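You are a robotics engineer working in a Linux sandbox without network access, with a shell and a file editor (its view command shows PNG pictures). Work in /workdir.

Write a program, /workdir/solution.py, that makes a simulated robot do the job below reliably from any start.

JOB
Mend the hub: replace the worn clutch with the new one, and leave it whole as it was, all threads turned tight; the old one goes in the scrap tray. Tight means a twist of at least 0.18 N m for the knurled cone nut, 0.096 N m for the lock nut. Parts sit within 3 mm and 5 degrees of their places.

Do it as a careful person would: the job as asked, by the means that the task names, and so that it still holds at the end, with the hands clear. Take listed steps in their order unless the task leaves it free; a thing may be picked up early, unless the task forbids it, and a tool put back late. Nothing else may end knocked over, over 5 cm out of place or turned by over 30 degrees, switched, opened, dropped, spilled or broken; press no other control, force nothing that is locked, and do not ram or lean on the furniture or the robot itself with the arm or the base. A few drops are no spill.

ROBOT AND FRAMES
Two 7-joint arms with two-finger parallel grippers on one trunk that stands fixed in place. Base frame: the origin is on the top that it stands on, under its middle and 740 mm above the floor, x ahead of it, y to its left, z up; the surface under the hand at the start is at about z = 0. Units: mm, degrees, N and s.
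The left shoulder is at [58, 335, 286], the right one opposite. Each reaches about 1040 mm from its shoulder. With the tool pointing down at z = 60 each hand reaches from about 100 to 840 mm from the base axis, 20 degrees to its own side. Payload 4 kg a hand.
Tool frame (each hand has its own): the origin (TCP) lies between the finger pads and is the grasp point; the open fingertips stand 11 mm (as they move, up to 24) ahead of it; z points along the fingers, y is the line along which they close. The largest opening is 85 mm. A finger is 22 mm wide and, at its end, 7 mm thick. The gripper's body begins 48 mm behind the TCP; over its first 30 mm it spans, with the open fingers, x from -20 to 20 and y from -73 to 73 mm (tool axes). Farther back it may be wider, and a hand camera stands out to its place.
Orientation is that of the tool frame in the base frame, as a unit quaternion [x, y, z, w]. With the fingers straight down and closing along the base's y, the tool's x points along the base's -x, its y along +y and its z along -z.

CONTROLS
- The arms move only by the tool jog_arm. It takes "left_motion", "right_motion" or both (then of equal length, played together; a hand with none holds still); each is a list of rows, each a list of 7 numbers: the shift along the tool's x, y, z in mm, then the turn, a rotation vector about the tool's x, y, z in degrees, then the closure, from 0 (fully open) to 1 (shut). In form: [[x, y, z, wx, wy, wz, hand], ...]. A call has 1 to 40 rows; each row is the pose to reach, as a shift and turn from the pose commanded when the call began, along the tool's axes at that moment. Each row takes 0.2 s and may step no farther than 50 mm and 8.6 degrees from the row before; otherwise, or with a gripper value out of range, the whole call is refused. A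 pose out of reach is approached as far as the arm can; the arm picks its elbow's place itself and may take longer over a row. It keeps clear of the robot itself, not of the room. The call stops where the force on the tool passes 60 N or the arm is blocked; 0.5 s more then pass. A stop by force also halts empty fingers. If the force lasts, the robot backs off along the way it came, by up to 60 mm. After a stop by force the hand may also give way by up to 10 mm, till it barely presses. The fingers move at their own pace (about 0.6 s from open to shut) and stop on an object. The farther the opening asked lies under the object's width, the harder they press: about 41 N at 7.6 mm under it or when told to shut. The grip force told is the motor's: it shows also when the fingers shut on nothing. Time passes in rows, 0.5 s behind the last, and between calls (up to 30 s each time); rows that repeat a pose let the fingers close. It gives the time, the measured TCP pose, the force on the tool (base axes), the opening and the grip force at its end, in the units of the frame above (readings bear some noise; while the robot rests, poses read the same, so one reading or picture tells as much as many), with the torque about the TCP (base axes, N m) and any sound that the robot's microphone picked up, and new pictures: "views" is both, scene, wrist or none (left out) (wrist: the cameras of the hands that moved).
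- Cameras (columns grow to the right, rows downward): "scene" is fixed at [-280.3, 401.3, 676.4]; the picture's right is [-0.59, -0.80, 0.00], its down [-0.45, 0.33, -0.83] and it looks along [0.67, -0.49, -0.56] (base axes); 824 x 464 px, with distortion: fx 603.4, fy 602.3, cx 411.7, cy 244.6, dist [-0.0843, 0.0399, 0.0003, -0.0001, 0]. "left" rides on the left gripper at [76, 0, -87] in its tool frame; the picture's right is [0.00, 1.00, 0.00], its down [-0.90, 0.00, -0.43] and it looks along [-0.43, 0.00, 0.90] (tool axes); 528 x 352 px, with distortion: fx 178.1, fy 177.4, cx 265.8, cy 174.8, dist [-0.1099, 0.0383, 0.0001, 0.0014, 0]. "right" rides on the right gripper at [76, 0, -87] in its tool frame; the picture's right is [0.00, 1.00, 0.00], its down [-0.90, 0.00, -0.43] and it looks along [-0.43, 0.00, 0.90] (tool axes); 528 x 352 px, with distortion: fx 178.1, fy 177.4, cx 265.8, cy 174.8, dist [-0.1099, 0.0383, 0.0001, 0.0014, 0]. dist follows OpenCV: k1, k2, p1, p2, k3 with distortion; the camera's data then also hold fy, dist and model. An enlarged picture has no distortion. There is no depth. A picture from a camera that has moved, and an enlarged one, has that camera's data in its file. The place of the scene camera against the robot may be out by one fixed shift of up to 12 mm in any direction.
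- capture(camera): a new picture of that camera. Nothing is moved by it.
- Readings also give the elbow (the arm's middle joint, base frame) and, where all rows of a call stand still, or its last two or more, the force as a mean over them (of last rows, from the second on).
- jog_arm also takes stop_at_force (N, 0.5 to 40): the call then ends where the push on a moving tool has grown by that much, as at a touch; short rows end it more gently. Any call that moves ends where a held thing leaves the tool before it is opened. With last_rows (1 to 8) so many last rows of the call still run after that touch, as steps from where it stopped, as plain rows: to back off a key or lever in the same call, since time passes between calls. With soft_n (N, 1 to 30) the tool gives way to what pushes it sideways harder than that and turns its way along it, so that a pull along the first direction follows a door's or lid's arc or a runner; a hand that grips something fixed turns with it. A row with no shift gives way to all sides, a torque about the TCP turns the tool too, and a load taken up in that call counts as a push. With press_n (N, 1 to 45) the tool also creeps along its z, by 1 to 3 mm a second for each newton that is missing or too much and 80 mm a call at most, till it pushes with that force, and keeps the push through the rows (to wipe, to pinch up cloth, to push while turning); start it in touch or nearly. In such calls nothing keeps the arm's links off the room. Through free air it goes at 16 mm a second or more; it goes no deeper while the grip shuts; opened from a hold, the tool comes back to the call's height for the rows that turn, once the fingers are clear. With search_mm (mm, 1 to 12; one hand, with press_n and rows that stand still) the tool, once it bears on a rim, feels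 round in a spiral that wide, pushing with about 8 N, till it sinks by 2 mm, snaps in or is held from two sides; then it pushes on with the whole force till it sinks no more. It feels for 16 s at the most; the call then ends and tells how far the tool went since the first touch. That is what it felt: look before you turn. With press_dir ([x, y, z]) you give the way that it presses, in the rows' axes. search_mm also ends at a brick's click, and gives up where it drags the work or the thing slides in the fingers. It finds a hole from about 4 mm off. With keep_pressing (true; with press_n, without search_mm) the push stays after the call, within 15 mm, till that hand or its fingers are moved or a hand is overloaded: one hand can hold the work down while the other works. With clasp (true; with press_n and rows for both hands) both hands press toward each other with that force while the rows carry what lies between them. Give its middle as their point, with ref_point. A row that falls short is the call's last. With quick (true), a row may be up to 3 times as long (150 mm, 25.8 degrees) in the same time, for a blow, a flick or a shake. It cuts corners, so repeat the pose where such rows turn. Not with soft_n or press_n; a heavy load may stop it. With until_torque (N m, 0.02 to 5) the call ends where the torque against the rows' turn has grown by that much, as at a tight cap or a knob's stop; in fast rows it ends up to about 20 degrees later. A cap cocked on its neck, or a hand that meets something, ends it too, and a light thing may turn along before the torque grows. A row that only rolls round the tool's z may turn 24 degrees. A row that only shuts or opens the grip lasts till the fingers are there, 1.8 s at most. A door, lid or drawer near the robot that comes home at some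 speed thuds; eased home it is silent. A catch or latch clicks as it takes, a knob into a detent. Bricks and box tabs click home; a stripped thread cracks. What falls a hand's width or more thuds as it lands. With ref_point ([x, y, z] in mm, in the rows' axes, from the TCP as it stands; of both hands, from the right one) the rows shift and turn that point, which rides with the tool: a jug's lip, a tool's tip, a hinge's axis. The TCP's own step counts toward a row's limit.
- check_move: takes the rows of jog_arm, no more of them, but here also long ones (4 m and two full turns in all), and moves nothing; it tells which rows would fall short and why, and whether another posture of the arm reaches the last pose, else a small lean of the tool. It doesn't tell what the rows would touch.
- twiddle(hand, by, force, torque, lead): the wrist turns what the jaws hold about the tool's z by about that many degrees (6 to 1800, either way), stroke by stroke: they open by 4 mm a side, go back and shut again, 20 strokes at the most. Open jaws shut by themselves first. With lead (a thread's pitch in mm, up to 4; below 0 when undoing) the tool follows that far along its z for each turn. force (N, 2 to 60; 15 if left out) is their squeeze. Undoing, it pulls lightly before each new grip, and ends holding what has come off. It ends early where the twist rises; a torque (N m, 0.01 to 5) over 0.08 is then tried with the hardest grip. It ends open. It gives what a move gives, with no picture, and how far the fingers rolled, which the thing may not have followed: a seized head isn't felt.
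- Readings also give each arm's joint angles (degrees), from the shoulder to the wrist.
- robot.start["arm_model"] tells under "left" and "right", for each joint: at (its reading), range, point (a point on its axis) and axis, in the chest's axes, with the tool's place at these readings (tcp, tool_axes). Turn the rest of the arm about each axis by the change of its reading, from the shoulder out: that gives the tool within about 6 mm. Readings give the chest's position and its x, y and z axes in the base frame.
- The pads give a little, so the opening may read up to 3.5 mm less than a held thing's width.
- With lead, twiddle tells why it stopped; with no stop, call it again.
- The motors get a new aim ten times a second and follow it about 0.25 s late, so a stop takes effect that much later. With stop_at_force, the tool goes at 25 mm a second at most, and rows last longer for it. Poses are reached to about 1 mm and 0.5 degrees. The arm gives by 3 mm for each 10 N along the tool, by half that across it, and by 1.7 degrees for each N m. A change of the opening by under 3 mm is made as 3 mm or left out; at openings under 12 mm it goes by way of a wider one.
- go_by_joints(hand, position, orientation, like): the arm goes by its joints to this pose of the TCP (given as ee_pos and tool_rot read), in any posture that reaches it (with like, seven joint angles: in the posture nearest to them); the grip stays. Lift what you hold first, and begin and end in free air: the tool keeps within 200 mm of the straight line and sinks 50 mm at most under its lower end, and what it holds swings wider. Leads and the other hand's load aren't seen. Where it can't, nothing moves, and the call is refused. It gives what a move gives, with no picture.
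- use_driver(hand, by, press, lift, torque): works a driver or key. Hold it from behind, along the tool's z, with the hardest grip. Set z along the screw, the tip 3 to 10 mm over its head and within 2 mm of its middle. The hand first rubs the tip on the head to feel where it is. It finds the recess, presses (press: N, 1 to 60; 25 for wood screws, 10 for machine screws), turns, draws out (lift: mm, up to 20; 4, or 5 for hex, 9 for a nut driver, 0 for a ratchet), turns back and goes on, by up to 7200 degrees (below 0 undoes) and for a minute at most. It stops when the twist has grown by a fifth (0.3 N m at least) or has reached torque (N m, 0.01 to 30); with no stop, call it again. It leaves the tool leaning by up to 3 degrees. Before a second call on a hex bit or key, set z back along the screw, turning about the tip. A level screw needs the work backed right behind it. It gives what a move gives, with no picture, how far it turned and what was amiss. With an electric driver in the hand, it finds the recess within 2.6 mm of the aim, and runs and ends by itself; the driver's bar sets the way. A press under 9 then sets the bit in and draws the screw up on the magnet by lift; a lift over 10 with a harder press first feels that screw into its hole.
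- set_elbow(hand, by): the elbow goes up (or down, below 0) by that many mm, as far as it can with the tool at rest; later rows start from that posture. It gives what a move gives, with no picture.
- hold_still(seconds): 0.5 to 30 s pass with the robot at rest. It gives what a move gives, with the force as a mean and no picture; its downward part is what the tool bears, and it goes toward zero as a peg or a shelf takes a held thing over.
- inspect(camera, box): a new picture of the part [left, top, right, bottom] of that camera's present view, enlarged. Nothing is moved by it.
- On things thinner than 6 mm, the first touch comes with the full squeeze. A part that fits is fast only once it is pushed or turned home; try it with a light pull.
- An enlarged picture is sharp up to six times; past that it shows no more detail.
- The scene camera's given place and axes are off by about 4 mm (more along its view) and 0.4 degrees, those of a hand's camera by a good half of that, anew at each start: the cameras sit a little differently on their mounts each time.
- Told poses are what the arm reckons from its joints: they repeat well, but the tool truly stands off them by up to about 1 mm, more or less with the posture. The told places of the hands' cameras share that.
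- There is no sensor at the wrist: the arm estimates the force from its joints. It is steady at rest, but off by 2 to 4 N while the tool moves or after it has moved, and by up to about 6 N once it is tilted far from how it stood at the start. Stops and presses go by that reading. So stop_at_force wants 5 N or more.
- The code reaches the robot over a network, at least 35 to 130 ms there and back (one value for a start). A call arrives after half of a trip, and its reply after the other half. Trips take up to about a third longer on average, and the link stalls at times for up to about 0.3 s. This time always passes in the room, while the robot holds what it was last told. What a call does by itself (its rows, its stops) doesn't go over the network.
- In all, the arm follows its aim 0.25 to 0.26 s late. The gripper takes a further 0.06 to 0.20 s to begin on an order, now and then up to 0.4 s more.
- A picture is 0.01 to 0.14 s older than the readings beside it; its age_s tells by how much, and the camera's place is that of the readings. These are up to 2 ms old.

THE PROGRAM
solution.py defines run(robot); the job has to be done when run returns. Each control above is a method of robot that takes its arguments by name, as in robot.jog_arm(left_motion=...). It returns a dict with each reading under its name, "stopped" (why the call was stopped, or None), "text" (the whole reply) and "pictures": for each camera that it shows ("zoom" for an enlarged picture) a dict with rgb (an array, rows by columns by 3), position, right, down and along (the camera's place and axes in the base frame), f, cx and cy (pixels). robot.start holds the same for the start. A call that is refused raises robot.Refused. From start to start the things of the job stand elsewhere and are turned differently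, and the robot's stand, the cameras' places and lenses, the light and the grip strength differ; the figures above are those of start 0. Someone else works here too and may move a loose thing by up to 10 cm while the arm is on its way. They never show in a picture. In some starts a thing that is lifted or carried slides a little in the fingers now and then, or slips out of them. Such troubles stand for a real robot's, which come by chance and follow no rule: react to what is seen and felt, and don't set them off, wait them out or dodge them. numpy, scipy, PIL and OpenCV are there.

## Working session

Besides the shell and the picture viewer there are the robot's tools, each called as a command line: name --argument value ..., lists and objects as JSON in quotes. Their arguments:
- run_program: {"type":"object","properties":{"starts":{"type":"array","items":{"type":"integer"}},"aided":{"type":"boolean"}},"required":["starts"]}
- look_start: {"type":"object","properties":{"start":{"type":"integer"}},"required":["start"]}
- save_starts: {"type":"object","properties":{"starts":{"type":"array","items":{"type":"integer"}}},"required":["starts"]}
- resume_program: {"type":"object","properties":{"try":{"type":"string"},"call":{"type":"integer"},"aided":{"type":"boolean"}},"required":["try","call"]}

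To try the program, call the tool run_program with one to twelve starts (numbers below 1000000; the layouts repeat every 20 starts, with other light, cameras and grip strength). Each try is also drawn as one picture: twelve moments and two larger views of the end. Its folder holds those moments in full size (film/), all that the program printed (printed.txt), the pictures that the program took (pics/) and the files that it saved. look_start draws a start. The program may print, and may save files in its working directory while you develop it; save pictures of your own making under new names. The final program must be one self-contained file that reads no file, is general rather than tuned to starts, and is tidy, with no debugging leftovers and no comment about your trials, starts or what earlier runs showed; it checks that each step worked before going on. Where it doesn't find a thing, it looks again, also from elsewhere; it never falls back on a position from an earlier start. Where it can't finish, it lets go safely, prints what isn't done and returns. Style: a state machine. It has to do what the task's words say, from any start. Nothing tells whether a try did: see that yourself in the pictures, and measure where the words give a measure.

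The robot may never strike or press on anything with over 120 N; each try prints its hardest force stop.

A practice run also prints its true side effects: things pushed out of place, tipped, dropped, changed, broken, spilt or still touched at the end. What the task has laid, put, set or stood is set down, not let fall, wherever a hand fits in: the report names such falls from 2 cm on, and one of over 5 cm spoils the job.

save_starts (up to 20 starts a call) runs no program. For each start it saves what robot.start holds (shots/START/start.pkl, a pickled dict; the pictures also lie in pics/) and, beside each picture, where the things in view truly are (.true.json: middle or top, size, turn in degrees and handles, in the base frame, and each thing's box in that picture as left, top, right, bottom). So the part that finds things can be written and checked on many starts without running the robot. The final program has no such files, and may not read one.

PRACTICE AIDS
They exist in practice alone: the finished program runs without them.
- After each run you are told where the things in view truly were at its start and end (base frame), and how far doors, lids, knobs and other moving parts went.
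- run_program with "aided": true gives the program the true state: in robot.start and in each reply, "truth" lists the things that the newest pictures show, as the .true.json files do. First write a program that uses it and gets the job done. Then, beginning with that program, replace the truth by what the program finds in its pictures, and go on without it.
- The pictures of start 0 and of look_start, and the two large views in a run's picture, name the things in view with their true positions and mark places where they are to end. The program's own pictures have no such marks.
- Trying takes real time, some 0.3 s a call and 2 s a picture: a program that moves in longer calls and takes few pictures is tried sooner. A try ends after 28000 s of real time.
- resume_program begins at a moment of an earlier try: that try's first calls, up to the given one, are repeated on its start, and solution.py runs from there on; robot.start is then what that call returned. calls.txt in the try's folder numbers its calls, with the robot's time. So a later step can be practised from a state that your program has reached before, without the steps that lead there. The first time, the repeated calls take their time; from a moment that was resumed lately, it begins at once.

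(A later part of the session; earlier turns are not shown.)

```bash
cd /workdir; cat dev/src/00_head.py dev/src/10_view.py dev/src/20_fit.py
```

```text
"""Mend the coaster hub: swap its worn clutch for the new one and scrap the old.

The job is a state machine (class Job). Lengths are in mm, angles in degrees, forces in N.
"""
from contextlib import suppress
from dataclasses import dataclass, replace
from itertools import product
from operator import itemgetter

import cv2
import numpy as np
from scipy import ndimage
from scipy.optimize import least_squares
from scipy.spatial.transform import Rotation

UP = np.array([0.0, 0.0, 1.0])


class Trouble(Exception):
    """A step went wrong; the job may still go on."""


# ---------------------------------------------------------------- geometry

def wrap(angle, period=360.0):
    return (angle + period / 2) % period - period / 2


def heading(angle):
    angle = np.radians(angle)
    return np.stack([np.cos(angle), np.sin(angle), 0 * angle], -1)


def unit(vectors):
    return vectors / np.maximum(np.linalg.norm(vectors, axis=-1, keepdims=True), 1e-9)


def bearing(vector):
    return np.degrees(np.arctan2(vector[1], vector[0]))


def angle_between(a, b):
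    return float(np.degrees(np.arccos(np.clip(unit(a) @ unit(b), -1, 1))))


def turn(rotvec):
    return Rotation.from_rotvec(np.array(rotvec, float), degrees=True).as_matrix()


def rotvec_of(matrix):
    return Rotation.from_matrix(matrix).as_rotvec(degrees=True)


def at(xy, z):
    return np.array([xy[0], xy[1], z], float)


def distance(a, b):
    """The distance between two places as seen from above."""
    return float(np.hypot(a[0] - b[0], a[1] - b[1]))


def pointing_down(yaw, lean=0.0):
    """Tool axes with the camera toward `yaw` and the wrist leaning away from it by `lean`."""
    return np.column_stack([heading(yaw), heading(yaw - 90), -UP]) @ turn([0, lean, 0])


def yaw_of(tool):
    return bearing(tool[:, 1]) + 90


@dataclass
class Pose:
    """A frame: its origin and its axes as columns."""
    pos: np.ndarray
    rot: np.ndarray

    def __mul__(self, inner):
        return Pose(self.pos + self.rot @ inner.pos, self.rot @ inner.rot)

    def inverse(self):
        return Pose(-self.rot.T @ self.pos, self.rot.T)

    def place(self, points):
        return self.pos + np.asarray(points, float) @ self.rot.T

    def shifted(self, shift):
        return Pose(self.pos + shift, self.rot)

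    def varied(self, change):
        """Shifted and turned in its own axes by six numbers."""
        return self * Pose(np.array(change[:3], float), turn(change[3:]))

    @property
    def axis(self):
        return self.rot[:, 2]

    @property
    def spin(self):
        return bearing(self.rot[:, 0])

    @property
    def tilt(self):
        return angle_between(self.axis, UP)

    @property
    def on_end(self):
        return abs(self.axis[2]) > 0.95

    def near(self, other, shift, angle):
        return (np.linalg.norm(self.pos - other.pos) < shift
                and np.linalg.norm(rotvec_of(self.rot.T @ other.rot)) < angle)


def upright(xy, z=0.0, spin=0.0):
    return Pose(at(xy, z), turn([0, 0, spin]))


# ---------------------------------------------------------------- pictures

class View:
    """A picture with its camera. `mount` corrects the told place of the camera."""

    def __init__(self, picture, mount=None):
        self.rgb = np.asarray(picture["rgb"])
        self.size = np.array(self.rgb.shape[1::-1])
        self.focal = np.array([picture["f"], picture.get("fy", picture["f"])])
        self.centre = np.array([picture["cx"], picture["cy"]])
        self.dist = picture.get("dist")
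        axes = np.column_stack([picture["right"], picture["down"], picture["along"]])
        self.told = Pose(np.array(picture["position"], float), Rotation.from_matrix(axes).as_matrix())
        self.pose = self.told if mount is None else self.told * mount
        self.covered = np.zeros(self.rgb.shape[:2], np.uint8)
        self.tensors = {}

    def pixels(self, points):
        """Where points of the base frame show; far outside the picture if they don't."""
        return self.project((np.asarray(points, float) - self.pose.pos) @ self.pose.rot)

    def project(self, local):
        flat = local[..., :2] / np.maximum(local[..., 2:], 1.0)
        if self.dist is not None:
            k1, k2, p1, p2, k3 = self.dist
            flat = np.clip(flat, -4, 4)
            x, y = flat[..., 0], flat[..., 1]
            r2 = x * x + y * y
            gain = 1 + r2 * (k1 + r2 * (k2 + r2 * k3))
            flat = np.stack([x * gain + 2 * p1 * x * y + p2 * (r2 + 2 * x * x),
                             y * gain + 2 * p2 * x * y + p1 * (r2 + 2 * y * y)], -1)
        return flat * self.focal + self.centre

    def shows(self, points, border=0):
        pixels = self.pixels(points)
        return np.all((pixels >= border) & (pixels <= self.size - 1 - border), axis=-1)

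    def read(self, layer, points):
        """A layer of the picture where the points show; zero outside."""
        return sample(layer, self.pixels(points))

    def scale(self, point):
        """Pixels per mm at a point."""
        return self.focal[0] / max((point - self.pose.pos) @ self.pose.axis, 1.0)

    def cover(self, corners):
        """Mark the pixels behind a convex body as of no use."""
        hull = cv2.convexHull(np.clip(self.pixels(corners), -1e4, 1e4).astype(np.int32))
        cv2.fillConvexPoly(self.covered, hull, 1)

    def tensor(self, blur):
        """Per pixel the squared colour gradient: its size, and its way as a doubled angle."""
        if blur not in self.tensors:
            shade = cv2.GaussianBlur(np.log(self.rgb.astype(np.float32) + 30), (0, 0), blur)
            gx, gy = (cv2.Sobel(shade, cv2.CV_32F, *way) * blur / 8 for way in ((1, 0), (0, 1)))
            self.tensors[blur] = np.dstack([(gx * gx + gy * gy).sum(2), (gx * gx - gy * gy).sum(2),
                                            (2 * gx * gy).sum(2)])
        return self.tensors[blur]


def sample(layer, pixels):
    grid = np.clip(pixels, -1e4, 1e4).astype(np.float32)
    grid = grid.reshape(grid.shape[0], -1, 2)
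    values = cv2.remap(layer.astype(np.float32, copy=False), grid, None, cv2.INTER_LINEAR)
    return values.reshape(pixels.shape[:-1] + layer.shape[2:])


def disc(radius):
    reach = int(np.ceil(radius))
    return (np.hypot(*np.mgrid[-reach:reach + 1, -reach:reach + 1]) <= radius).astype(np.uint8)


def change(before, view):
    """Per pixel, how much two pictures from the same place differ."""
    old, new = (np.log(cv2.GaussianBlur(each.rgb.astype(np.float32), (0, 0), 0.8) + 20) for each in (before, view))
    new -= np.median(new - old, axis=(0, 1))
    return np.maximum(np.maximum(new - cv2.dilate(old, disc(1.5)), cv2.erode(old, disc(1.5)) - new).max(axis=2), 0)


class Colours:
    """A picture's pixels sorted by colour, judged against the wood of the table in it.

    `odd` is what stands out from its surroundings and, given a picture from `before`, is new.
    """

    def __init__(self, view, before=None):
        rgb = cv2.GaussianBlur(view.rgb.astype(np.float32), (0, 0), 0.8) + 6
        red, green, blue = np.log(rgb).transpose(2, 0, 1)
        self.light = (red + green) / 2
        self.warmth = self.light - blue
        self.redness = red - green
        ground = np.stack(np.meshgrid(np.arange(80, 520, 8.0), np.arange(-400, 300, 8.0), [0.0]), -1)[:, :, 0]
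        seen = view.read(np.dstack([self.light, self.warmth, self.redness]), ground)[view.shows(ground)]
        woody = seen[(seen[:, 0] > 4.2) & (seen[:, 1] > 0.25) & (seen[:, 2] < 0.5)]
        light, warmth, redness = np.median(woody, axis=0) if len(woody) > 30 else (5.1, 0.5, 0.2)
        self.light = self.light - light
        self.warmth = self.warmth - warmth
        self.redness = self.redness - redness
        self.wood = ((self.warmth > -0.45 * warmth) & (self.warmth < 0.5) & (self.light > -0.75)
                     & (np.abs(self.redness - 0.3 * self.warmth) < 0.11))
        self.red = (self.redness > 0.45) & (self.warmth < 0.5)
        self.blue = (self.redness < -0.45) & (self.warmth < -0.7)
        self.black = self.light < -0.9
        around = np.log(cv2.medianBlur(view.rgb, 41).astype(np.float32) + 6)
        self.odd = np.minimum(np.linalg.norm(np.log(rgb) - around, axis=2) / 0.6, 1) * ~(self.red | self.blue)
        if before is not None:
            self.odd = np.minimum(self.odd, change(before, view) / 0.3)


# ---------------------------------------------------------------- shapes and their edges in pictures

SURE_MATCH, GOOD_MATCH, FAIR_MATCH = 0.45, 0.3, 0.22
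BY_MATCH = itemgetter(1)


@dataclass(frozen=True)
class Section:
    """A slice of a turned part; `sides` is 6 for a hexagon, more for teeth, 0 if it is round.

    A flat, or a gap between teeth, faces along x.
    """
    bottom: float
    top: float
    radius: float
    taper: float = 0.0
    sides: int = 0
    ribbed: bool = False

    def radius_at(self, height, angle):
        radius = self.radius + self.taper * (height - self.bottom)
        if not self.sides:
            return radius + 0 * angle
        off = np.abs(wrap(angle, 360 / self.sides))
        if self.sides == 6:
            return radius / np.cos(np.radians(off))
        return radius * np.interp(off * self.sides / 180, [0.0, 0.22, 0.87], [0.835, 0.845, 1.0])

    def rim(self, height):
        count = 12 * self.sides or 12 * round(2 + self.radius / 4)
        angles = (np.arange(count) + 0.5) * 360 / count
        before, after = (self.radius_at(height, a)[:, None] * heading(a) for a in (angles - 0.1, angles + 0.1))
        return (before + after) / 2 + height * UP, unit(after - before)

    def lines(self, eye):
        """The edges that run along it: a hexagon's corners, or where the sight from `eye` grazes it, and ribs."""
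        cosine = self.radius_at(eye[2], 0.0) / max(np.hypot(eye[0], eye[1]), 1e-6)
        graze = np.degrees(np.arccos(np.clip(cosine, -1, 1)))
        if self.sides:
            angles = np.arange(30, 360, 60) if self.sides == 6 else []
        else:
            angles = [bearing(eye) + side * graze for side in (-1, 1) if abs(cosine) < 1]
            angles += [bearing(eye) + off for off in range(-165, 180, 30) if self.ribbed and abs(off) < graze - 25]
        heights = np.arange(self.bottom + 1, self.top - 0.5, 1.5)[:, None]
        return [(self.radius_at(heights, angle) * heading(angle) + heights * UP,
                 0 * heights + unit(UP + self.taper * heading(angle))) for angle in angles]


class Shape:
    """A turned part standing on its foot, given by sections of its outside and of its bore."""

    def __init__(self, outside, bore=()):
        self.outside, self.bore = outside, bore
        self.height = max(section.top for section in outside)
        self.radius = max(section.radius for section in outside)
        self.sides = max(section.sides for section in outside)
        self.rims = list({(height, round(section.radius_at(height, 0.0), 1)): section.rim(height)
                          for section in (*outside, *bore) for height in (section.bottom, section.top)}.values())
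        self.corners = np.concatenate([points for points, _ in self.rims])
        self.middle = self.height / 2 * UP
        self.size = np.linalg.norm(self.corners - self.middle, axis=1).max()
        self.reach = max(25, 0.8 * self.size)

    def resting(self, place, rot):
        """The pose with these axes in which it touches the level of `place`, its middle right above."""
        return Pose(place - at(rot @ self.middle, (self.corners @ rot[2]).min()), rot)

    def flipped(self, pose):
        """The pose in the same place with its ends swapped."""
        return pose * Pose(self.height * UP, turn([180, 0, 0]))

    def floor(self, pose):
        """The level on which it rests at that pose."""
        return max(pose.place(self.corners)[:, 2].min(), 0.0)

    def contains(self, points):
        height, radius = points[..., 2], np.hypot(points[..., 0], points[..., 1])
        angle = np.degrees(np.arctan2(points[..., 1], points[..., 0]))
        inside = np.zeros(height.shape, bool)
        for section in self.outside:
            inside |= ((height >= section.bottom) & (height <= section.top)
                       & (radius < section.radius_at(height, angle) - 0.05))
        for section in self.bore:
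            inside &= ((height < section.bottom) | (height > section.top)
                       | (radius > section.radius_at(height, angle) + 0.05))
        return inside

    def hides(self, points, eye):
        steps = np.concatenate([np.arange(0.4, 6, 0.8), np.arange(7, 90, 2.0)])
        return self.contains(points[:, None] + unit(eye - points)[:, None] * steps[:, None]).any(axis=1)

    def edges(self, eye):
        """Points and tangents of the rims and outlines that show from `eye`."""
        lines = self.rims + [line for section in self.outside for line in section.lines(eye)]
        points, tangents = (np.concatenate(arrays) for arrays in zip(*lines))
        shown = ~self.hides(points, eye)
        return points[shown], tangents[shown]


class Sighting:
    """The edges that a shape should show in a view. `blinds` are other (shape, pose) in the way."""

    def __init__(self, view, shape, pose, blinds=()):
        self.view = view
        points, tangents = shape.edges(pose.inverse().place(view.pose.pos))
        placed = pose.place(points)
        shown = view.shows(placed, 3) & (view.read(view.covered, placed) == 0)
        for other, where in blinds:
            back = where.inverse()
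            shown &= ~other.hides(back.place(placed), back.place(view.pose.pos))
        cells = np.round(view.pixels(placed[shown]) / (1.3 * view.scale(pose.pos)))
        kept = np.flatnonzero(shown)[np.unique(cells @ [1, 1e4], return_index=True)[1]]
        self.points, self.tangents = points[kept], tangents[kept]

    def pixels(self, pose):
        return self.view.pixels(pose.place(self.points))

    def normals(self, pose):
        along = unit(self.view.pixels(pose.place(self.points + 0.1 * self.tangents)) - self.pixels(pose))
        return along[:, ::-1] * [1, -1]

    def response(self, pixels, normals, blur):
        """The gradient across each edge, and how clearly it is an edge of that way (up to 1)."""
        size, first, second = np.moveaxis(sample(self.view.tensor(blur), pixels), -1, 0)
        nx, ny = normals.T
        aligned = first * (nx * nx - ny * ny) + second * 2 * nx * ny
        return np.sqrt(np.maximum(size + aligned, 0) / 2), aligned / (size + 0.03 ** 2)

    def scores(self, pose, shifts, blur):
        """How well the edges match with the pose shifted by each of `shifts`."""
        if len(self.points) < 12:
            return np.zeros(len(shifts))
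        pixels = self.view.pixels(pose.place(self.points) + shifts[:, None])
        normals = self.normals(pose)
        return agreement(self.response(pixels, normals, blur)[1], normals)

    def match(self, pose, reach):
        """The nearest edge of the picture for each point: its pixel, normal and clearness."""
        pixels, normals = self.pixels(pose), self.normals(pose)
        offsets = np.arange(-reach - 0.5, reach + 0.6, 0.5)
        across, clear = self.response(pixels + offsets[:, None, None] * normals, normals, 1.0)
        before, middle, after = across[:-2], across[1:-1], across[2:]
        merit = ((middle > before) & (middle >= after)) * np.clip(clear[1:-1], 0, 1)
        best = np.argmax(merit * middle ** 0.3 * np.exp(-(offsets[1:-1, None] / reach) ** 2), axis=0)
        before, middle, after, merit = (a[best, np.arange(len(best))] for a in (before, middle, after, merit))
        offset = offsets[1:-1][best] + 0.25 * (after - before) / np.maximum(2 * middle - before - after, 1e-9)
        return pixels + np.where(merit > 0, offset, 0)[:, None] * normals, normals, merit


def agreement(matches, normals):
    """The mean of the edge points' matches, less what comes only from edges of one direction."""
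    ways = (normals @ [1, 1j]) ** 2
    return matches.mean(axis=-1) - np.abs(matches @ (ways - ways.mean())) / len(ways)


def spots(reach, step):
    """Level shifts on a grid within a circle."""
    line = np.arange(-np.ceil(reach / step), np.ceil(reach / step) + 1) * step
    grid = np.stack(np.meshgrid(line, line, [0.0]), -1).reshape(-1, 3)
    return grid[np.linalg.norm(grid, axis=1) <= reach + step / 2]


def search(view, shape, guesses, reach, blinds=()):
    """The guessed poses, each shifted on the level to where it matches best; the best first."""
    scale = view.scale(guesses[0].pos)
    blur = max(1.0, round(scale * min(1.0, shape.radius / 15)) * 0.5)
    shifts = spots(reach, 1.6 * blur / scale)
    scores = [Sighting(view, shape, guess, blinds).scores(guess, shifts, blur) for guess in guesses]
    return [guesses[k].shifted(shifts[scores[k].argmax()]) for k in np.argsort(-np.max(scores, axis=1))]


def spins(shape, pose):
    """The pose turned about its axis in steps, if it has corners."""
    count = 0 if not shape.sides else 4 if pose.on_end else 1
    return [pose.varied([0, 0, 0, 0, 0, 180 / shape.sides * k / count]) for k in range(-count, count)] or [pose]


def refine(view, shape, guess, spread, blinds=(), axes=np.eye(3)):
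    """The pose near `guess` that fits best, and its match. `spread`: how far off three shifts and turns may be."""
    sighting, middle = Sighting(view, shape, guess, blinds), guess.place(shape.middle)
    if len(sighting.points) < 12:
        return guess, 0.0

    def pose(numbers):
        rot = turn(axes @ numbers[3:])
        return Pose(middle + axes @ numbers[:3] + rot @ (guess.pos - middle), rot @ guess.rot)

    def misses(numbers):
        return ((sighting.pixels(pose(numbers)) - targets) * normals).sum(axis=1)

    best, stiffness = np.zeros(6), np.array(spread, float) ** -2
    for reach in (6, 4, 2.5, 2):
        targets, normals, merits = sighting.match(pose(best), reach)
        miss, step = misses(best), np.zeros(6)
        slopes = np.column_stack([(misses(best + 0.01 * way) - miss) / 0.01 for way in np.eye(6)])
        for _ in range(6):
            weighted = slopes.T * 0.1 * merits / (1 + ((miss + slopes @ step) / (0.35 * reach)) ** 2)
            step = -np.linalg.solve(weighted @ slopes + np.diag(stiffness), weighted @ miss + stiffness * best)
        best = best + step
    return pose(best), float(agreement(merits * np.exp(-(misses(best) / 1.5) ** 2), normals))
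```

```bash
cd /workdir; cat dev/src/25_parts.py dev/src/30_table.py dev/src/40_arm.py
```

```text
# ---------------------------------------------------------------- the hand and the hub's parts

FULL_OPENING = 85.0
CAMERA = np.array([76.0, 0.0, -87.0])
LEAN_BACK, LEAN_ON, LEAN_FAR = -32.0, 45.0, 72.0


def fingertip(width):
    """How far the fingertips stand ahead of the TCP; the fingers swing on 57 mm links."""
    return np.sqrt(57.15 ** 2 - (width / 2 - 5.5) ** 2) - 33.15


def hand_balls(width):
    """Balls (x, y, z, radius) in the tool frame that fill the hand and the wrist."""
    half = width / 2
    fingers = [(x, side * y, z, radius) for side in (-1, 1) for x, y, z, radius in (
        (-6, half + 4, fingertip(width) - 6, 6), (6, half + 4, fingertip(width) - 6, 6),
        (0, half + 6, -5, 13), (0, half + 12, -25, 18), (0, 0.5 * half + 28, -60, 26))]
    wrist = [(0, 0, z, 46) for z in range(-100, -330, -45)]
    return np.array(fingers + wrist + [(*CAMERA, 28), (45, 0, -120, 35), (45, 0, -175, 35)], float)


def above(floor, tool, width):
    """The tool's pose, raised as far as it takes to keep the fingertips off that level."""
    lowest = tool.place([(x, 0, fingertip(width)) for x in (-11, 11)])[:, 2].min()
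    return tool.shifted(max(floor + 1.5 - lowest, 0) * UP)


@dataclass(frozen=True)
class Grip:
    """A way to hold a part: `point` of the tool lies on its axis, `height` from its foot."""
    width: float
    height: float
    lean: float = 0.0
    point: tuple = (0.0, 0.0, 0.0)

    @property
    def opening(self):
        return min(self.width + 18, FULL_OPENING)

    def tool(self, pose, yaw):
        rot = pointing_down(yaw, self.lean)
        return Pose(pose.place(self.height * UP) - rot @ self.point, rot)

    def matches(self, hold):
        """Whether a part that has this pose in the tool is held this way."""
        return (np.linalg.norm(hold.place(self.height * UP) - self.point) < 7
                and angle_between(hold.axis, pointing_down(0, self.lean)[2]) < 10)


def pinch(width, height, lean):
    """A grip with the fingertips, for a part that is only to be put down again."""
    return Grip(width, height, lean, (0, 0, fingertip(width) - 8))


@dataclass(frozen=True, eq=False)
class Part:
    """A loose part of the hub.

    seat: the height of its foot in the hub. grip: how it is held to go on or come off.
    waists: the width and height at which it can be pinched when upright, on its side, and upside down.
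    tilts: those at which it may come to rest on a table, as far as they look different.
    """
    name: str
    shape: Shape
    seat: float
    grip: Grip
    waists: tuple
    tilts: tuple

    @property
    def opening(self):
        return min(2 * self.shape.radius + 17, FULL_OPENING)

    def ways_to_take(self, pose):
        """Grips with their yaws: that for the hub, those that help it up, then those that only move it."""
        waist, length = self.waists[round(pose.tilt / 90)], self.shape.height
        if pose.on_end:
            yaws = pose.spin + 90 + np.arange(0, 360, 360 / (self.shape.sides or 36))
            ways = [(self.grip, yaws)] if pose.tilt < 90 else []
            return ways + [(pinch(*waist, lean), yaws) for lean in (LEAN_BACK, LEAN_ON, 0)]
        ahead, back = bearing(pose.axis), bearing(-pose.axis)
        ways = [(pinch(*waist, LEAN_BACK), [ahead]), (pinch(*waist, LEAN_ON), [back]), (pinch(*waist, 0), [ahead, back])]
        if pose.tilt < 60:
            return [(replace(self.grip, lean=pose.tilt), [back]), (replace(self.grip, lean=LEAN_BACK), [ahead])] + ways
        return ways + [(pinch(length, length / 2, lean), [ahead + 90, back + 90]) for lean in (0, LEAN_BACK, LEAN_ON)]

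    def leans_to_rest(self, hold):
        """The hand's leans at which it may be let go from this hold, the most upright first.

        It rights itself from a small tilt. A disc can't lie on its side, so it is stood on its rim to topple.
        """
        if abs(hold.axis[1]) > 0.7:
            return [0.0]
        standing, leans = np.degrees(np.arctan2(hold.axis[0], -hold.axis[2])), []
        for tilt, most in ((0, LEAN_ON), (90, LEAN_ON) if 90 in self.tilts else (60, LEAN_FAR), (180, LEAN_ON)):
            leans += [np.clip(lean, LEAN_BACK, most) for lean in (wrap(standing - tilt), wrap(standing + tilt))
                      if LEAN_BACK - 22 < lean < most + 22]
        return list(dict.fromkeys(np.round(leans, 3))) or [0.0]


AXLE_TOP = 154.0
AXLE = Shape([Section(0, AXLE_TOP - 1.5, 4.5), Section(AXLE_TOP - 1.5, AXLE_TOP, 4.5, taper=-1)])
PITCH = 1.0
THREAD = 6 * 360.0

LOCK_NUT = Part(
    "lock nut", Shape([Section(0, 10, 9.5, sides=6)], [Section(0, 10, 5.0)]),
    seat=140, grip=Grip(18.9, 25.8), waists=((18.9, 5), (20.5, 5), (18.9, 5)), tilts=(0, 90))
CONE_NUT = Part(
    "cone nut", Shape([Section(0, 1.5, 9.25), Section(1.5, 12, 12.5)], [Section(0, 12, 5.0)]),
    seat=128, grip=Grip(24.8, 25.8), waists=3 * ((24.8, 6),), tilts=(0, 90))
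SPROCKET = Part(
    "sprocket", Shape([Section(0, 15, 12.75), Section(15, 18.5, 21), Section(18.5, 21.5, 38.6, sides=18),
                       Section(21.5, 31.6, 17.5)], [Section(0, 31.6, 5.5)]),
    seat=96, grip=Grip(34.9, 46.5), waists=3 * ((75.5, 20),), tilts=(0, 36, 180))
SHELL = Part(
    "shell", Shape([Section(0, 6, 22.5), Section(6, 9, 30.5), Section(9, 61, 21.5), Section(61, 64, 30.5),
                    Section(64, 73.6, 22.5)],
                   [Section(0, 58, 18.5), Section(58, 72.5, 13.5), Section(72.5, 73.6, 13.5, taper=1)]),
    seat=37, grip=Grip(44.9, 87.5), waists=((60.5, 62.5), (43.2, 31), (60.5, 7.5)), tilts=(0, 90, 180))
# The axle is too long for the hand to reach a clutch from straight above, so the hand leans.
NEW_CLUTCH, WORN_CLUTCH = (Part(
    name, Shape([Section(0, 1.1, 15.3, taper=1), Section(1.1, 14, 16.4), Section(14, 24, 16.4, taper, ribbed=ribbed)],
                [Section(0, 1.4, 6.8, taper=-1), Section(1.4, 24, 5.4)]),
    seat=67, grip=Grip(31.6, 10, lean=35, point=(-4.5, 0, 19)), waists=3 * ((31.6, 7),), tilts=(0, 90, 106, 180))
    for name, taper, ribbed in (("new clutch", -0.32, True), ("worn clutch", -0.44, False)))
SPROCKET_LEDGE = 21.5
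BRAKE_ARM_TOP, BRAKE_ARM_SKEW = 31.0, 11.0
NUTS = (CONE_NUT, LOCK_NUT)
MENDED = (NEW_CLUTCH, SHELL, SPROCKET, CONE_NUT, LOCK_NUT)

TRAY_SIZE, TRAY_RIM, TRAY_FLOOR = np.array([110, 130]), 28.0, 4.0
TRAY_WALL = [(*(TRAY_SIZE / 2 * (x, y)), 0) for x, y in product(np.linspace(-1, 1, 9), repeat=2) if 1 in (abs(x), abs(y))]


# ---------------------------------------------------------------- the table

class Table:
    """What stands on the table, carved out of pictures: space seen against bare wood is empty."""
    CELL = 10.0
    XS, YS, ZS = np.arange(-200, 800, CELL), np.arange(-600, 550, CELL), np.arange(0, 290, CELL)
    GROUND = np.stack(np.meshgrid(XS, YS, [0.0], indexing="ij"), -1)[:, :, 0]

    def __init__(self):
        self.space = np.stack(np.meshgrid(self.XS, self.YS, self.ZS, indexing="ij"), -1)
        self.empty = np.zeros(self.space.shape[:3], bool)
        x, y = self.GROUND[..., 0], np.abs(self.GROUND[..., 1])
        mast = np.select([(x <= 20) & (y <= 20), (x <= 70) & (y <= 30), np.hypot(x, y) <= 50], [500.0, 115.0, 85.0])
        self.lowest, self.highest = mast, np.full(mast.shape, np.inf)
        self.views = []
        self.heights = self.room = None

    def add(self, view, before=None):
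        colours = Colours(view, before)
        self.views.append((view, colours))
        labels, _ = ndimage.label(cv2.morphologyEx(colours.wood.astype(np.uint8), cv2.MORPH_OPEN, disc(2)))
        large = np.bincount(labels.ravel()) > 400
        large[0] = False
        self.empty |= view.read(large[labels], self.space) > 0.9
        self.rebuild()

    def bound(self, cells, lowest=0.0, highest=np.inf):
        """Overrule the pictures on how high these cells are."""
        self.lowest[cells] = np.maximum(self.lowest[cells], lowest)
        self.highest[cells] = np.minimum(self.highest[cells], highest)
        self.rebuild()

    def rebuild(self):
        carved = np.cumprod(~self.empty, axis=2).sum(axis=2) * self.CELL
        self.heights = np.maximum(np.minimum(carved, self.highest), self.lowest)
        solid = np.arange(0, 600, self.CELL) < self.heights[..., None]
        self.room = ndimage.distance_transform_edt(~solid) * self.CELL - self.CELL / 2

    def within(self, xy, radius):
        return np.hypot(self.GROUND[..., 0] - xy[0], self.GROUND[..., 1] - xy[1]) <= radius

    def evidence(self, colour, height, since=0, until=None):
        """Per cell, the share of the views that show this colour at that height over it."""
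        points, views = self.GROUND + height * UP, self.views[since:until]
        votes = sum(view.read(getattr(colours, colour) * (view.covered == 0), points) for view, colours in views)
        return votes / np.maximum(sum(view.read(view.covered == 0, points) for view, _ in views), 2.5)

    def peaks(self, scores, apart, least):
        """The places of the highest scores, best first."""
        scores = scores.copy()
        while scores.max() > least:
            place = self.GROUND[np.unravel_index(scores.argmax(), scores.shape)]
            scores[self.within(place, apart)] = least
            yield place

    def clearance(self, points, posts=(), slack=0.0):
        """How far points are from `posts`, each (x, y, radius, top), and from the map's things less `slack`."""
        cells = (points - [self.XS[0], self.YS[0], 0]) / self.CELL
        room = ndimage.map_coordinates(self.room, np.moveaxis(cells, -1, 0), order=1, mode="nearest") + slack
        if len(posts):
            posts, points = np.array(posts), points[..., None, :]
            aside = np.linalg.norm(points[..., :2] - posts[:, :2], axis=-1) - posts[:, 2]
            room = np.minimum(room, np.hypot(aside.clip(0), (points[..., 2] - posts[:, 3]).clip(0)).min(axis=-1))
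        return room


# ---------------------------------------------------------------- an arm

UPPER_ARM, FOREARM, HAND = 420.8, 314.4, 309.5
ROLL_RANGE = 155.0


class Arm:
    """One arm. `aim` is the pose last commanded, from which the rows of a call count."""

    def __init__(self, robot, side):
        self.robot, self.side = robot, side
        self.reading = robot.start
        joints = robot.start["arm_model"][side]["point"]
        self.shoulder = at(joints[0], joints[1][2]) + robot.start["chest position"]
        self.aim = self.pose
        self.opening = self.width
        self.loaded = False
        self.roll = self.read("joint angles")[6] * (1 if side == "right" else -1)
        self.roll += wrap(self.roll_of(self.aim) - self.roll)
        self.lens = dict(robot.start["pictures"][side])
        self.told_mount = self.aim.inverse() * View(self.lens).told
        self.mount = None

    def read(self, name):
        return self.reading[f"{self.side}_{name}"]

    @property
    def pose(self):
        return Pose(np.array(self.read("ee_pos"), float), Rotation.from_quat(self.read("tool_rot")).as_matrix())

    @property
    def width(self):
        return self.read("width")

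    @property
    def holds(self):
        return self.read("grip_force") > 4 and self.width > self.opening + 2

    # -- posture

    def azimuth(self, place):
        return bearing(place - self.shoulder)

    def roll_of(self, pose):
        """How far the tool is turned from its camera facing away from the shoulder."""
        roll = wrap(yaw_of(pose.rot) - self.azimuth(pose.pos))
        return roll if abs(roll) <= ROLL_RANGE + 1 else self.roll + wrap(roll - self.roll)

    def over(self, place, height, roll):
        """The tool straight down over a place."""
        return Pose(at(place, height), pointing_down(self.azimuth(at(place, 0)) + roll))

    def joints(self, pose):
        """The right arm's joint angles for a pose, with the elbow straight up."""
        wrist = pose.place([0, 0, -HAND]) - self.shoulder
        span = np.clip(np.linalg.norm(wrist), 150, UPPER_ARM + FOREARM - 0.1)
        bend = np.arccos((span ** 2 - UPPER_ARM ** 2 - FOREARM ** 2) / (2 * UPPER_ARM * FOREARM))
        lag = np.arctan2(FOREARM * np.sin(bend), UPPER_ARM + FOREARM * np.cos(bend))
        swing, pitch, bend = bearing(wrist), angle_between(wrist, UP) - np.degrees(lag), np.degrees(bend)
        hand = (turn(swing * UP) @ turn([0, pitch + bend, 0])).T @ pose.rot
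        twist, roll = -bearing(hand[:, 2]), wrap(bearing(hand[2]))
        return [float(angle) for angle in (swing, pitch, 0, bend, twist, angle_between(hand[:, 2], UP), roll)]

    def elbow(self, pose):
        swing, pitch = self.joints(pose)[:2]
        return self.shoulder + turn(swing * UP) @ turn([0, pitch, 0]) @ (UPPER_ARM * UP)

    def forearm(self, pose):
        """Points from the elbow toward the wrist."""
        return np.linspace(self.elbow(pose), pose.place([0, 0, -HAND]), 4, endpoint=False)

    def reaches(self, pose):
        return 28 < self.joints(pose)[3] < 141 and abs(self.roll_of(pose)) <= ROLL_RANGE

    def raised(self, pose, level):
        """The pose at that height, and as much nearer to the shoulder as the arm needs to reach it."""
        inward = -heading(self.azimuth(pose.pos))
        poses = [Pose(at(pose.pos, level) + shift * inward, pose.rot) for shift in range(0, 200, 10)]
        return next((each for each in poses if self.joints(each)[3] > 28), poses[-1])

    def strain(self, pose):
        """How near a pose brings the wrist's joints to their ends, or the hand in line with the forearm."""
        twist, flex, roll = self.joints(pose)[4:]
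        return (twist / 100) ** 4 + (flex / 105) ** 8 + (roll / 110) ** 4 + max(30 - flex, 0) / 4

    @property
    def askew(self):
        """Whether the elbow has wandered aside or the wrist has flipped over."""
        joints = self.read("joint angles")
        return abs(joints[2]) > 25 or abs(joints[4]) > 135 or joints[5] < 0

    # -- moving

    def motion(self, rows):
        return {self.side + "_motion": [[*map(float, shift), *map(float, spin),
                                         float(np.clip(1 - opening / FULL_OPENING, 0, 1))]
                                        for shift, spin, opening in rows]}

    def jog(self, rows, **options):
        """Play rows of (shift, turn, opening); tells whether the last pose was reached."""
        start, (shift, spin, self.opening) = self.aim, rows[-1]
        goal = start.varied([*shift, *spin])
        self.reading = self.robot.jog_arm(**self.motion(rows), **options)
        pose, stopped = self.pose, self.reading["stopped"] or ""
        arrived = not stopped and "press_n" not in options and goal.near(pose, 5, 3)
        if "on the row's line" in stopped:
            along = unit(goal.pos - start.pos)
            self.aim = Pose(start.pos + along * (along @ (pose.pos - start.pos)), goal.rot)
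        else:
            self.aim = goal if arrived else pose
        self.roll = self.roll_of(self.aim)
        if self.loaded and not self.holds:
            raise Trouble("the part has left the fingers")
        return arrived

    def rows_to(self, poses):
        """Rows for poses that follow one another; the turn may grow past half a circle."""
        rows, last = [], np.zeros(3)
        for pose in poses:
            step = self.aim.inverse() * pose
            spin = rotvec_of(step.rot)
            last = min((spin, spin - 360 * unit(spin)), key=lambda other: np.linalg.norm(other - last))
            rows.append((step.pos, last, self.opening))
        return rows

    def way(self, start, goal, stride, swivel=8.2):
        """Poses from `start` to `goal`; the tool turns the way that its wrist has room for."""
        swing = self.azimuth(goal.pos) + self.roll_of(goal) - self.azimuth(start.pos) - self.roll_of(start)
        rest = rotvec_of((turn(swing * UP) @ start.rot).T @ goal.rot)
        length, angle = np.linalg.norm(goal.pos - start.pos), abs(swing) + np.linalg.norm(rest)
        count = int(max(length / stride, angle / swivel)) + 1
        return [Pose(start.pos + share * (goal.pos - start.pos),
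                     turn(share * swing * UP) @ start.rot @ turn(share * rest))
                for share in np.arange(1, count + 1) / count]

    def can_pass(self, corners):
        legs = zip([self.aim, *corners], corners)
        poses = [pose for start, goal in legs for pose in self.way(start, goal, 400, 45)]
        return "fall short" not in self.robot.check_move(**self.motion(self.rows_to(poses)))["text"]

    def move(self, goal, stride=40.0, **options):
        """Go straight to `goal`; tells whether it got there."""
        poses = self.way(self.aim, goal, stride)
        count = 40 if np.allclose(self.aim.rot, goal.rot, atol=0.1) else 18
        return all(self.jog(self.rows_to(poses[k:k + count]), **options) for k in range(0, len(poses), count))

    def go(self, goal, stride=40.0):
        if not self.move(goal, stride):
            raise Trouble(f"the {self.side} arm stopped short: {self.reading['stopped'] or 'no room'}")

    def settle(self, goal):
        """Go to `goal`, and make up for what the readings then still miss."""
        for _ in range(3):
            self.go(goal, stride=15)
            self.rest()
            if goal.near(self.pose, 1.2, 0.7):
                break
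            self.aim = self.pose

    def feel(self, goal, force, stride=5.0):
        """Go to `goal` slowly, but stop at a touch; tells whether it got there."""
        return self.move(goal, stride, stop_at_force=force)

    def find_hole(self):
        """Bear down lightly and feel round until the held part sinks."""
        down = (-self.aim.rot[2]).tolist()
        self.jog([((0, 0, 0), (0, 0, 0), self.opening)] * 2, press_n=8, search_mm=5, press_dir=down)

    def rest(self):
        self.reading = self.robot.hold_still(seconds=0.5)

    def raise_elbow(self):
        """Long moves let the elbow sink aside, toward the things on the table."""
        sunk = self.elbow(self.aim)[2] - self.read("elbow")[2]
        if sunk > 50:
            self.reading = self.robot.set_elbow(hand=self.side, by=float(sunk - 10))

    def swing(self, goal, joints):
        """Go to `goal` by the joints, into the posture that is nearest to these angles."""
        self.reading = self.robot.go_by_joints(hand=self.side, position=goal.pos.tolist(), like=joints,
                                               orientation=Rotation.from_matrix(goal.rot).as_quat().tolist())
        self.aim = goal if goal.near(self.pose, 3, 2) else self.pose
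        self.roll = self.roll_of(self.aim)

    def spin(self, angle):
        """Turn about the tool's z; clockwise from above is positive."""
        count = int(abs(angle) / 23.9) + 1
        if not self.jog([((0, 0, 0), (0, 0, angle * (k + 1) / count), self.opening) for k in range(count)]):
            raise Trouble("the wrist can't turn")

    def fingers(self, opening):
        if abs(opening - self.opening) > 0.5:
            self.jog([((0, 0, 0), (0, 0, 0), min(opening, FULL_OPENING))])

    # -- seeing

    def view(self, picture):
        """A picture of this hand's camera, with the fingers marked."""
        view = View(picture, self.mount)
        tool = view.told * self.told_mount.inverse()
        half, tip = self.width / 2, fingertip(self.width)
        for side in (-1, 1):
            for xs, ys, zs in (((-12, 12), (half - 0.3, half + 9), (tip - 39, tip + 0.5)),
                               ((-16, 16), (half + 3, half + 26), (-45, tip - 22))):
                view.cover(tool.place([(x, side * y, z) for x in xs for y in ys for z in zs]))
        view.cover(tool.place([(x, y, z) for x in (-22, 22) for y in (-75, 75) for z in (-75, -55)]))
        return view

    def camera(self):
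        """This hand's camera as it stands now, without a new picture."""
        told = self.pose * self.told_mount
        right, down, along = told.rot.T
        return self.view({**self.lens, "position": told.pos, "right": right, "down": down, "along": along})

    def capture(self):
        self.rest()
        return self.view(self.robot.capture(camera=self.side)["pictures"][self.side])

    def zoom(self, point, reach):
        """An enlarged picture of all within `reach` of a point."""
        self.rest()
        camera = self.camera()
        half = np.minimum(np.array([1.5, 1.0]) * max(reach, 40) * camera.scale(point), camera.size / 2)
        middle = np.clip(camera.pixels(point), half, camera.size - half)
        box = [int(round(edge)) for edge in (*(middle - half), *(middle + half))]
        return self.view(self.robot.inspect(camera=self.side, box=box)["pictures"]["zoom"])
```

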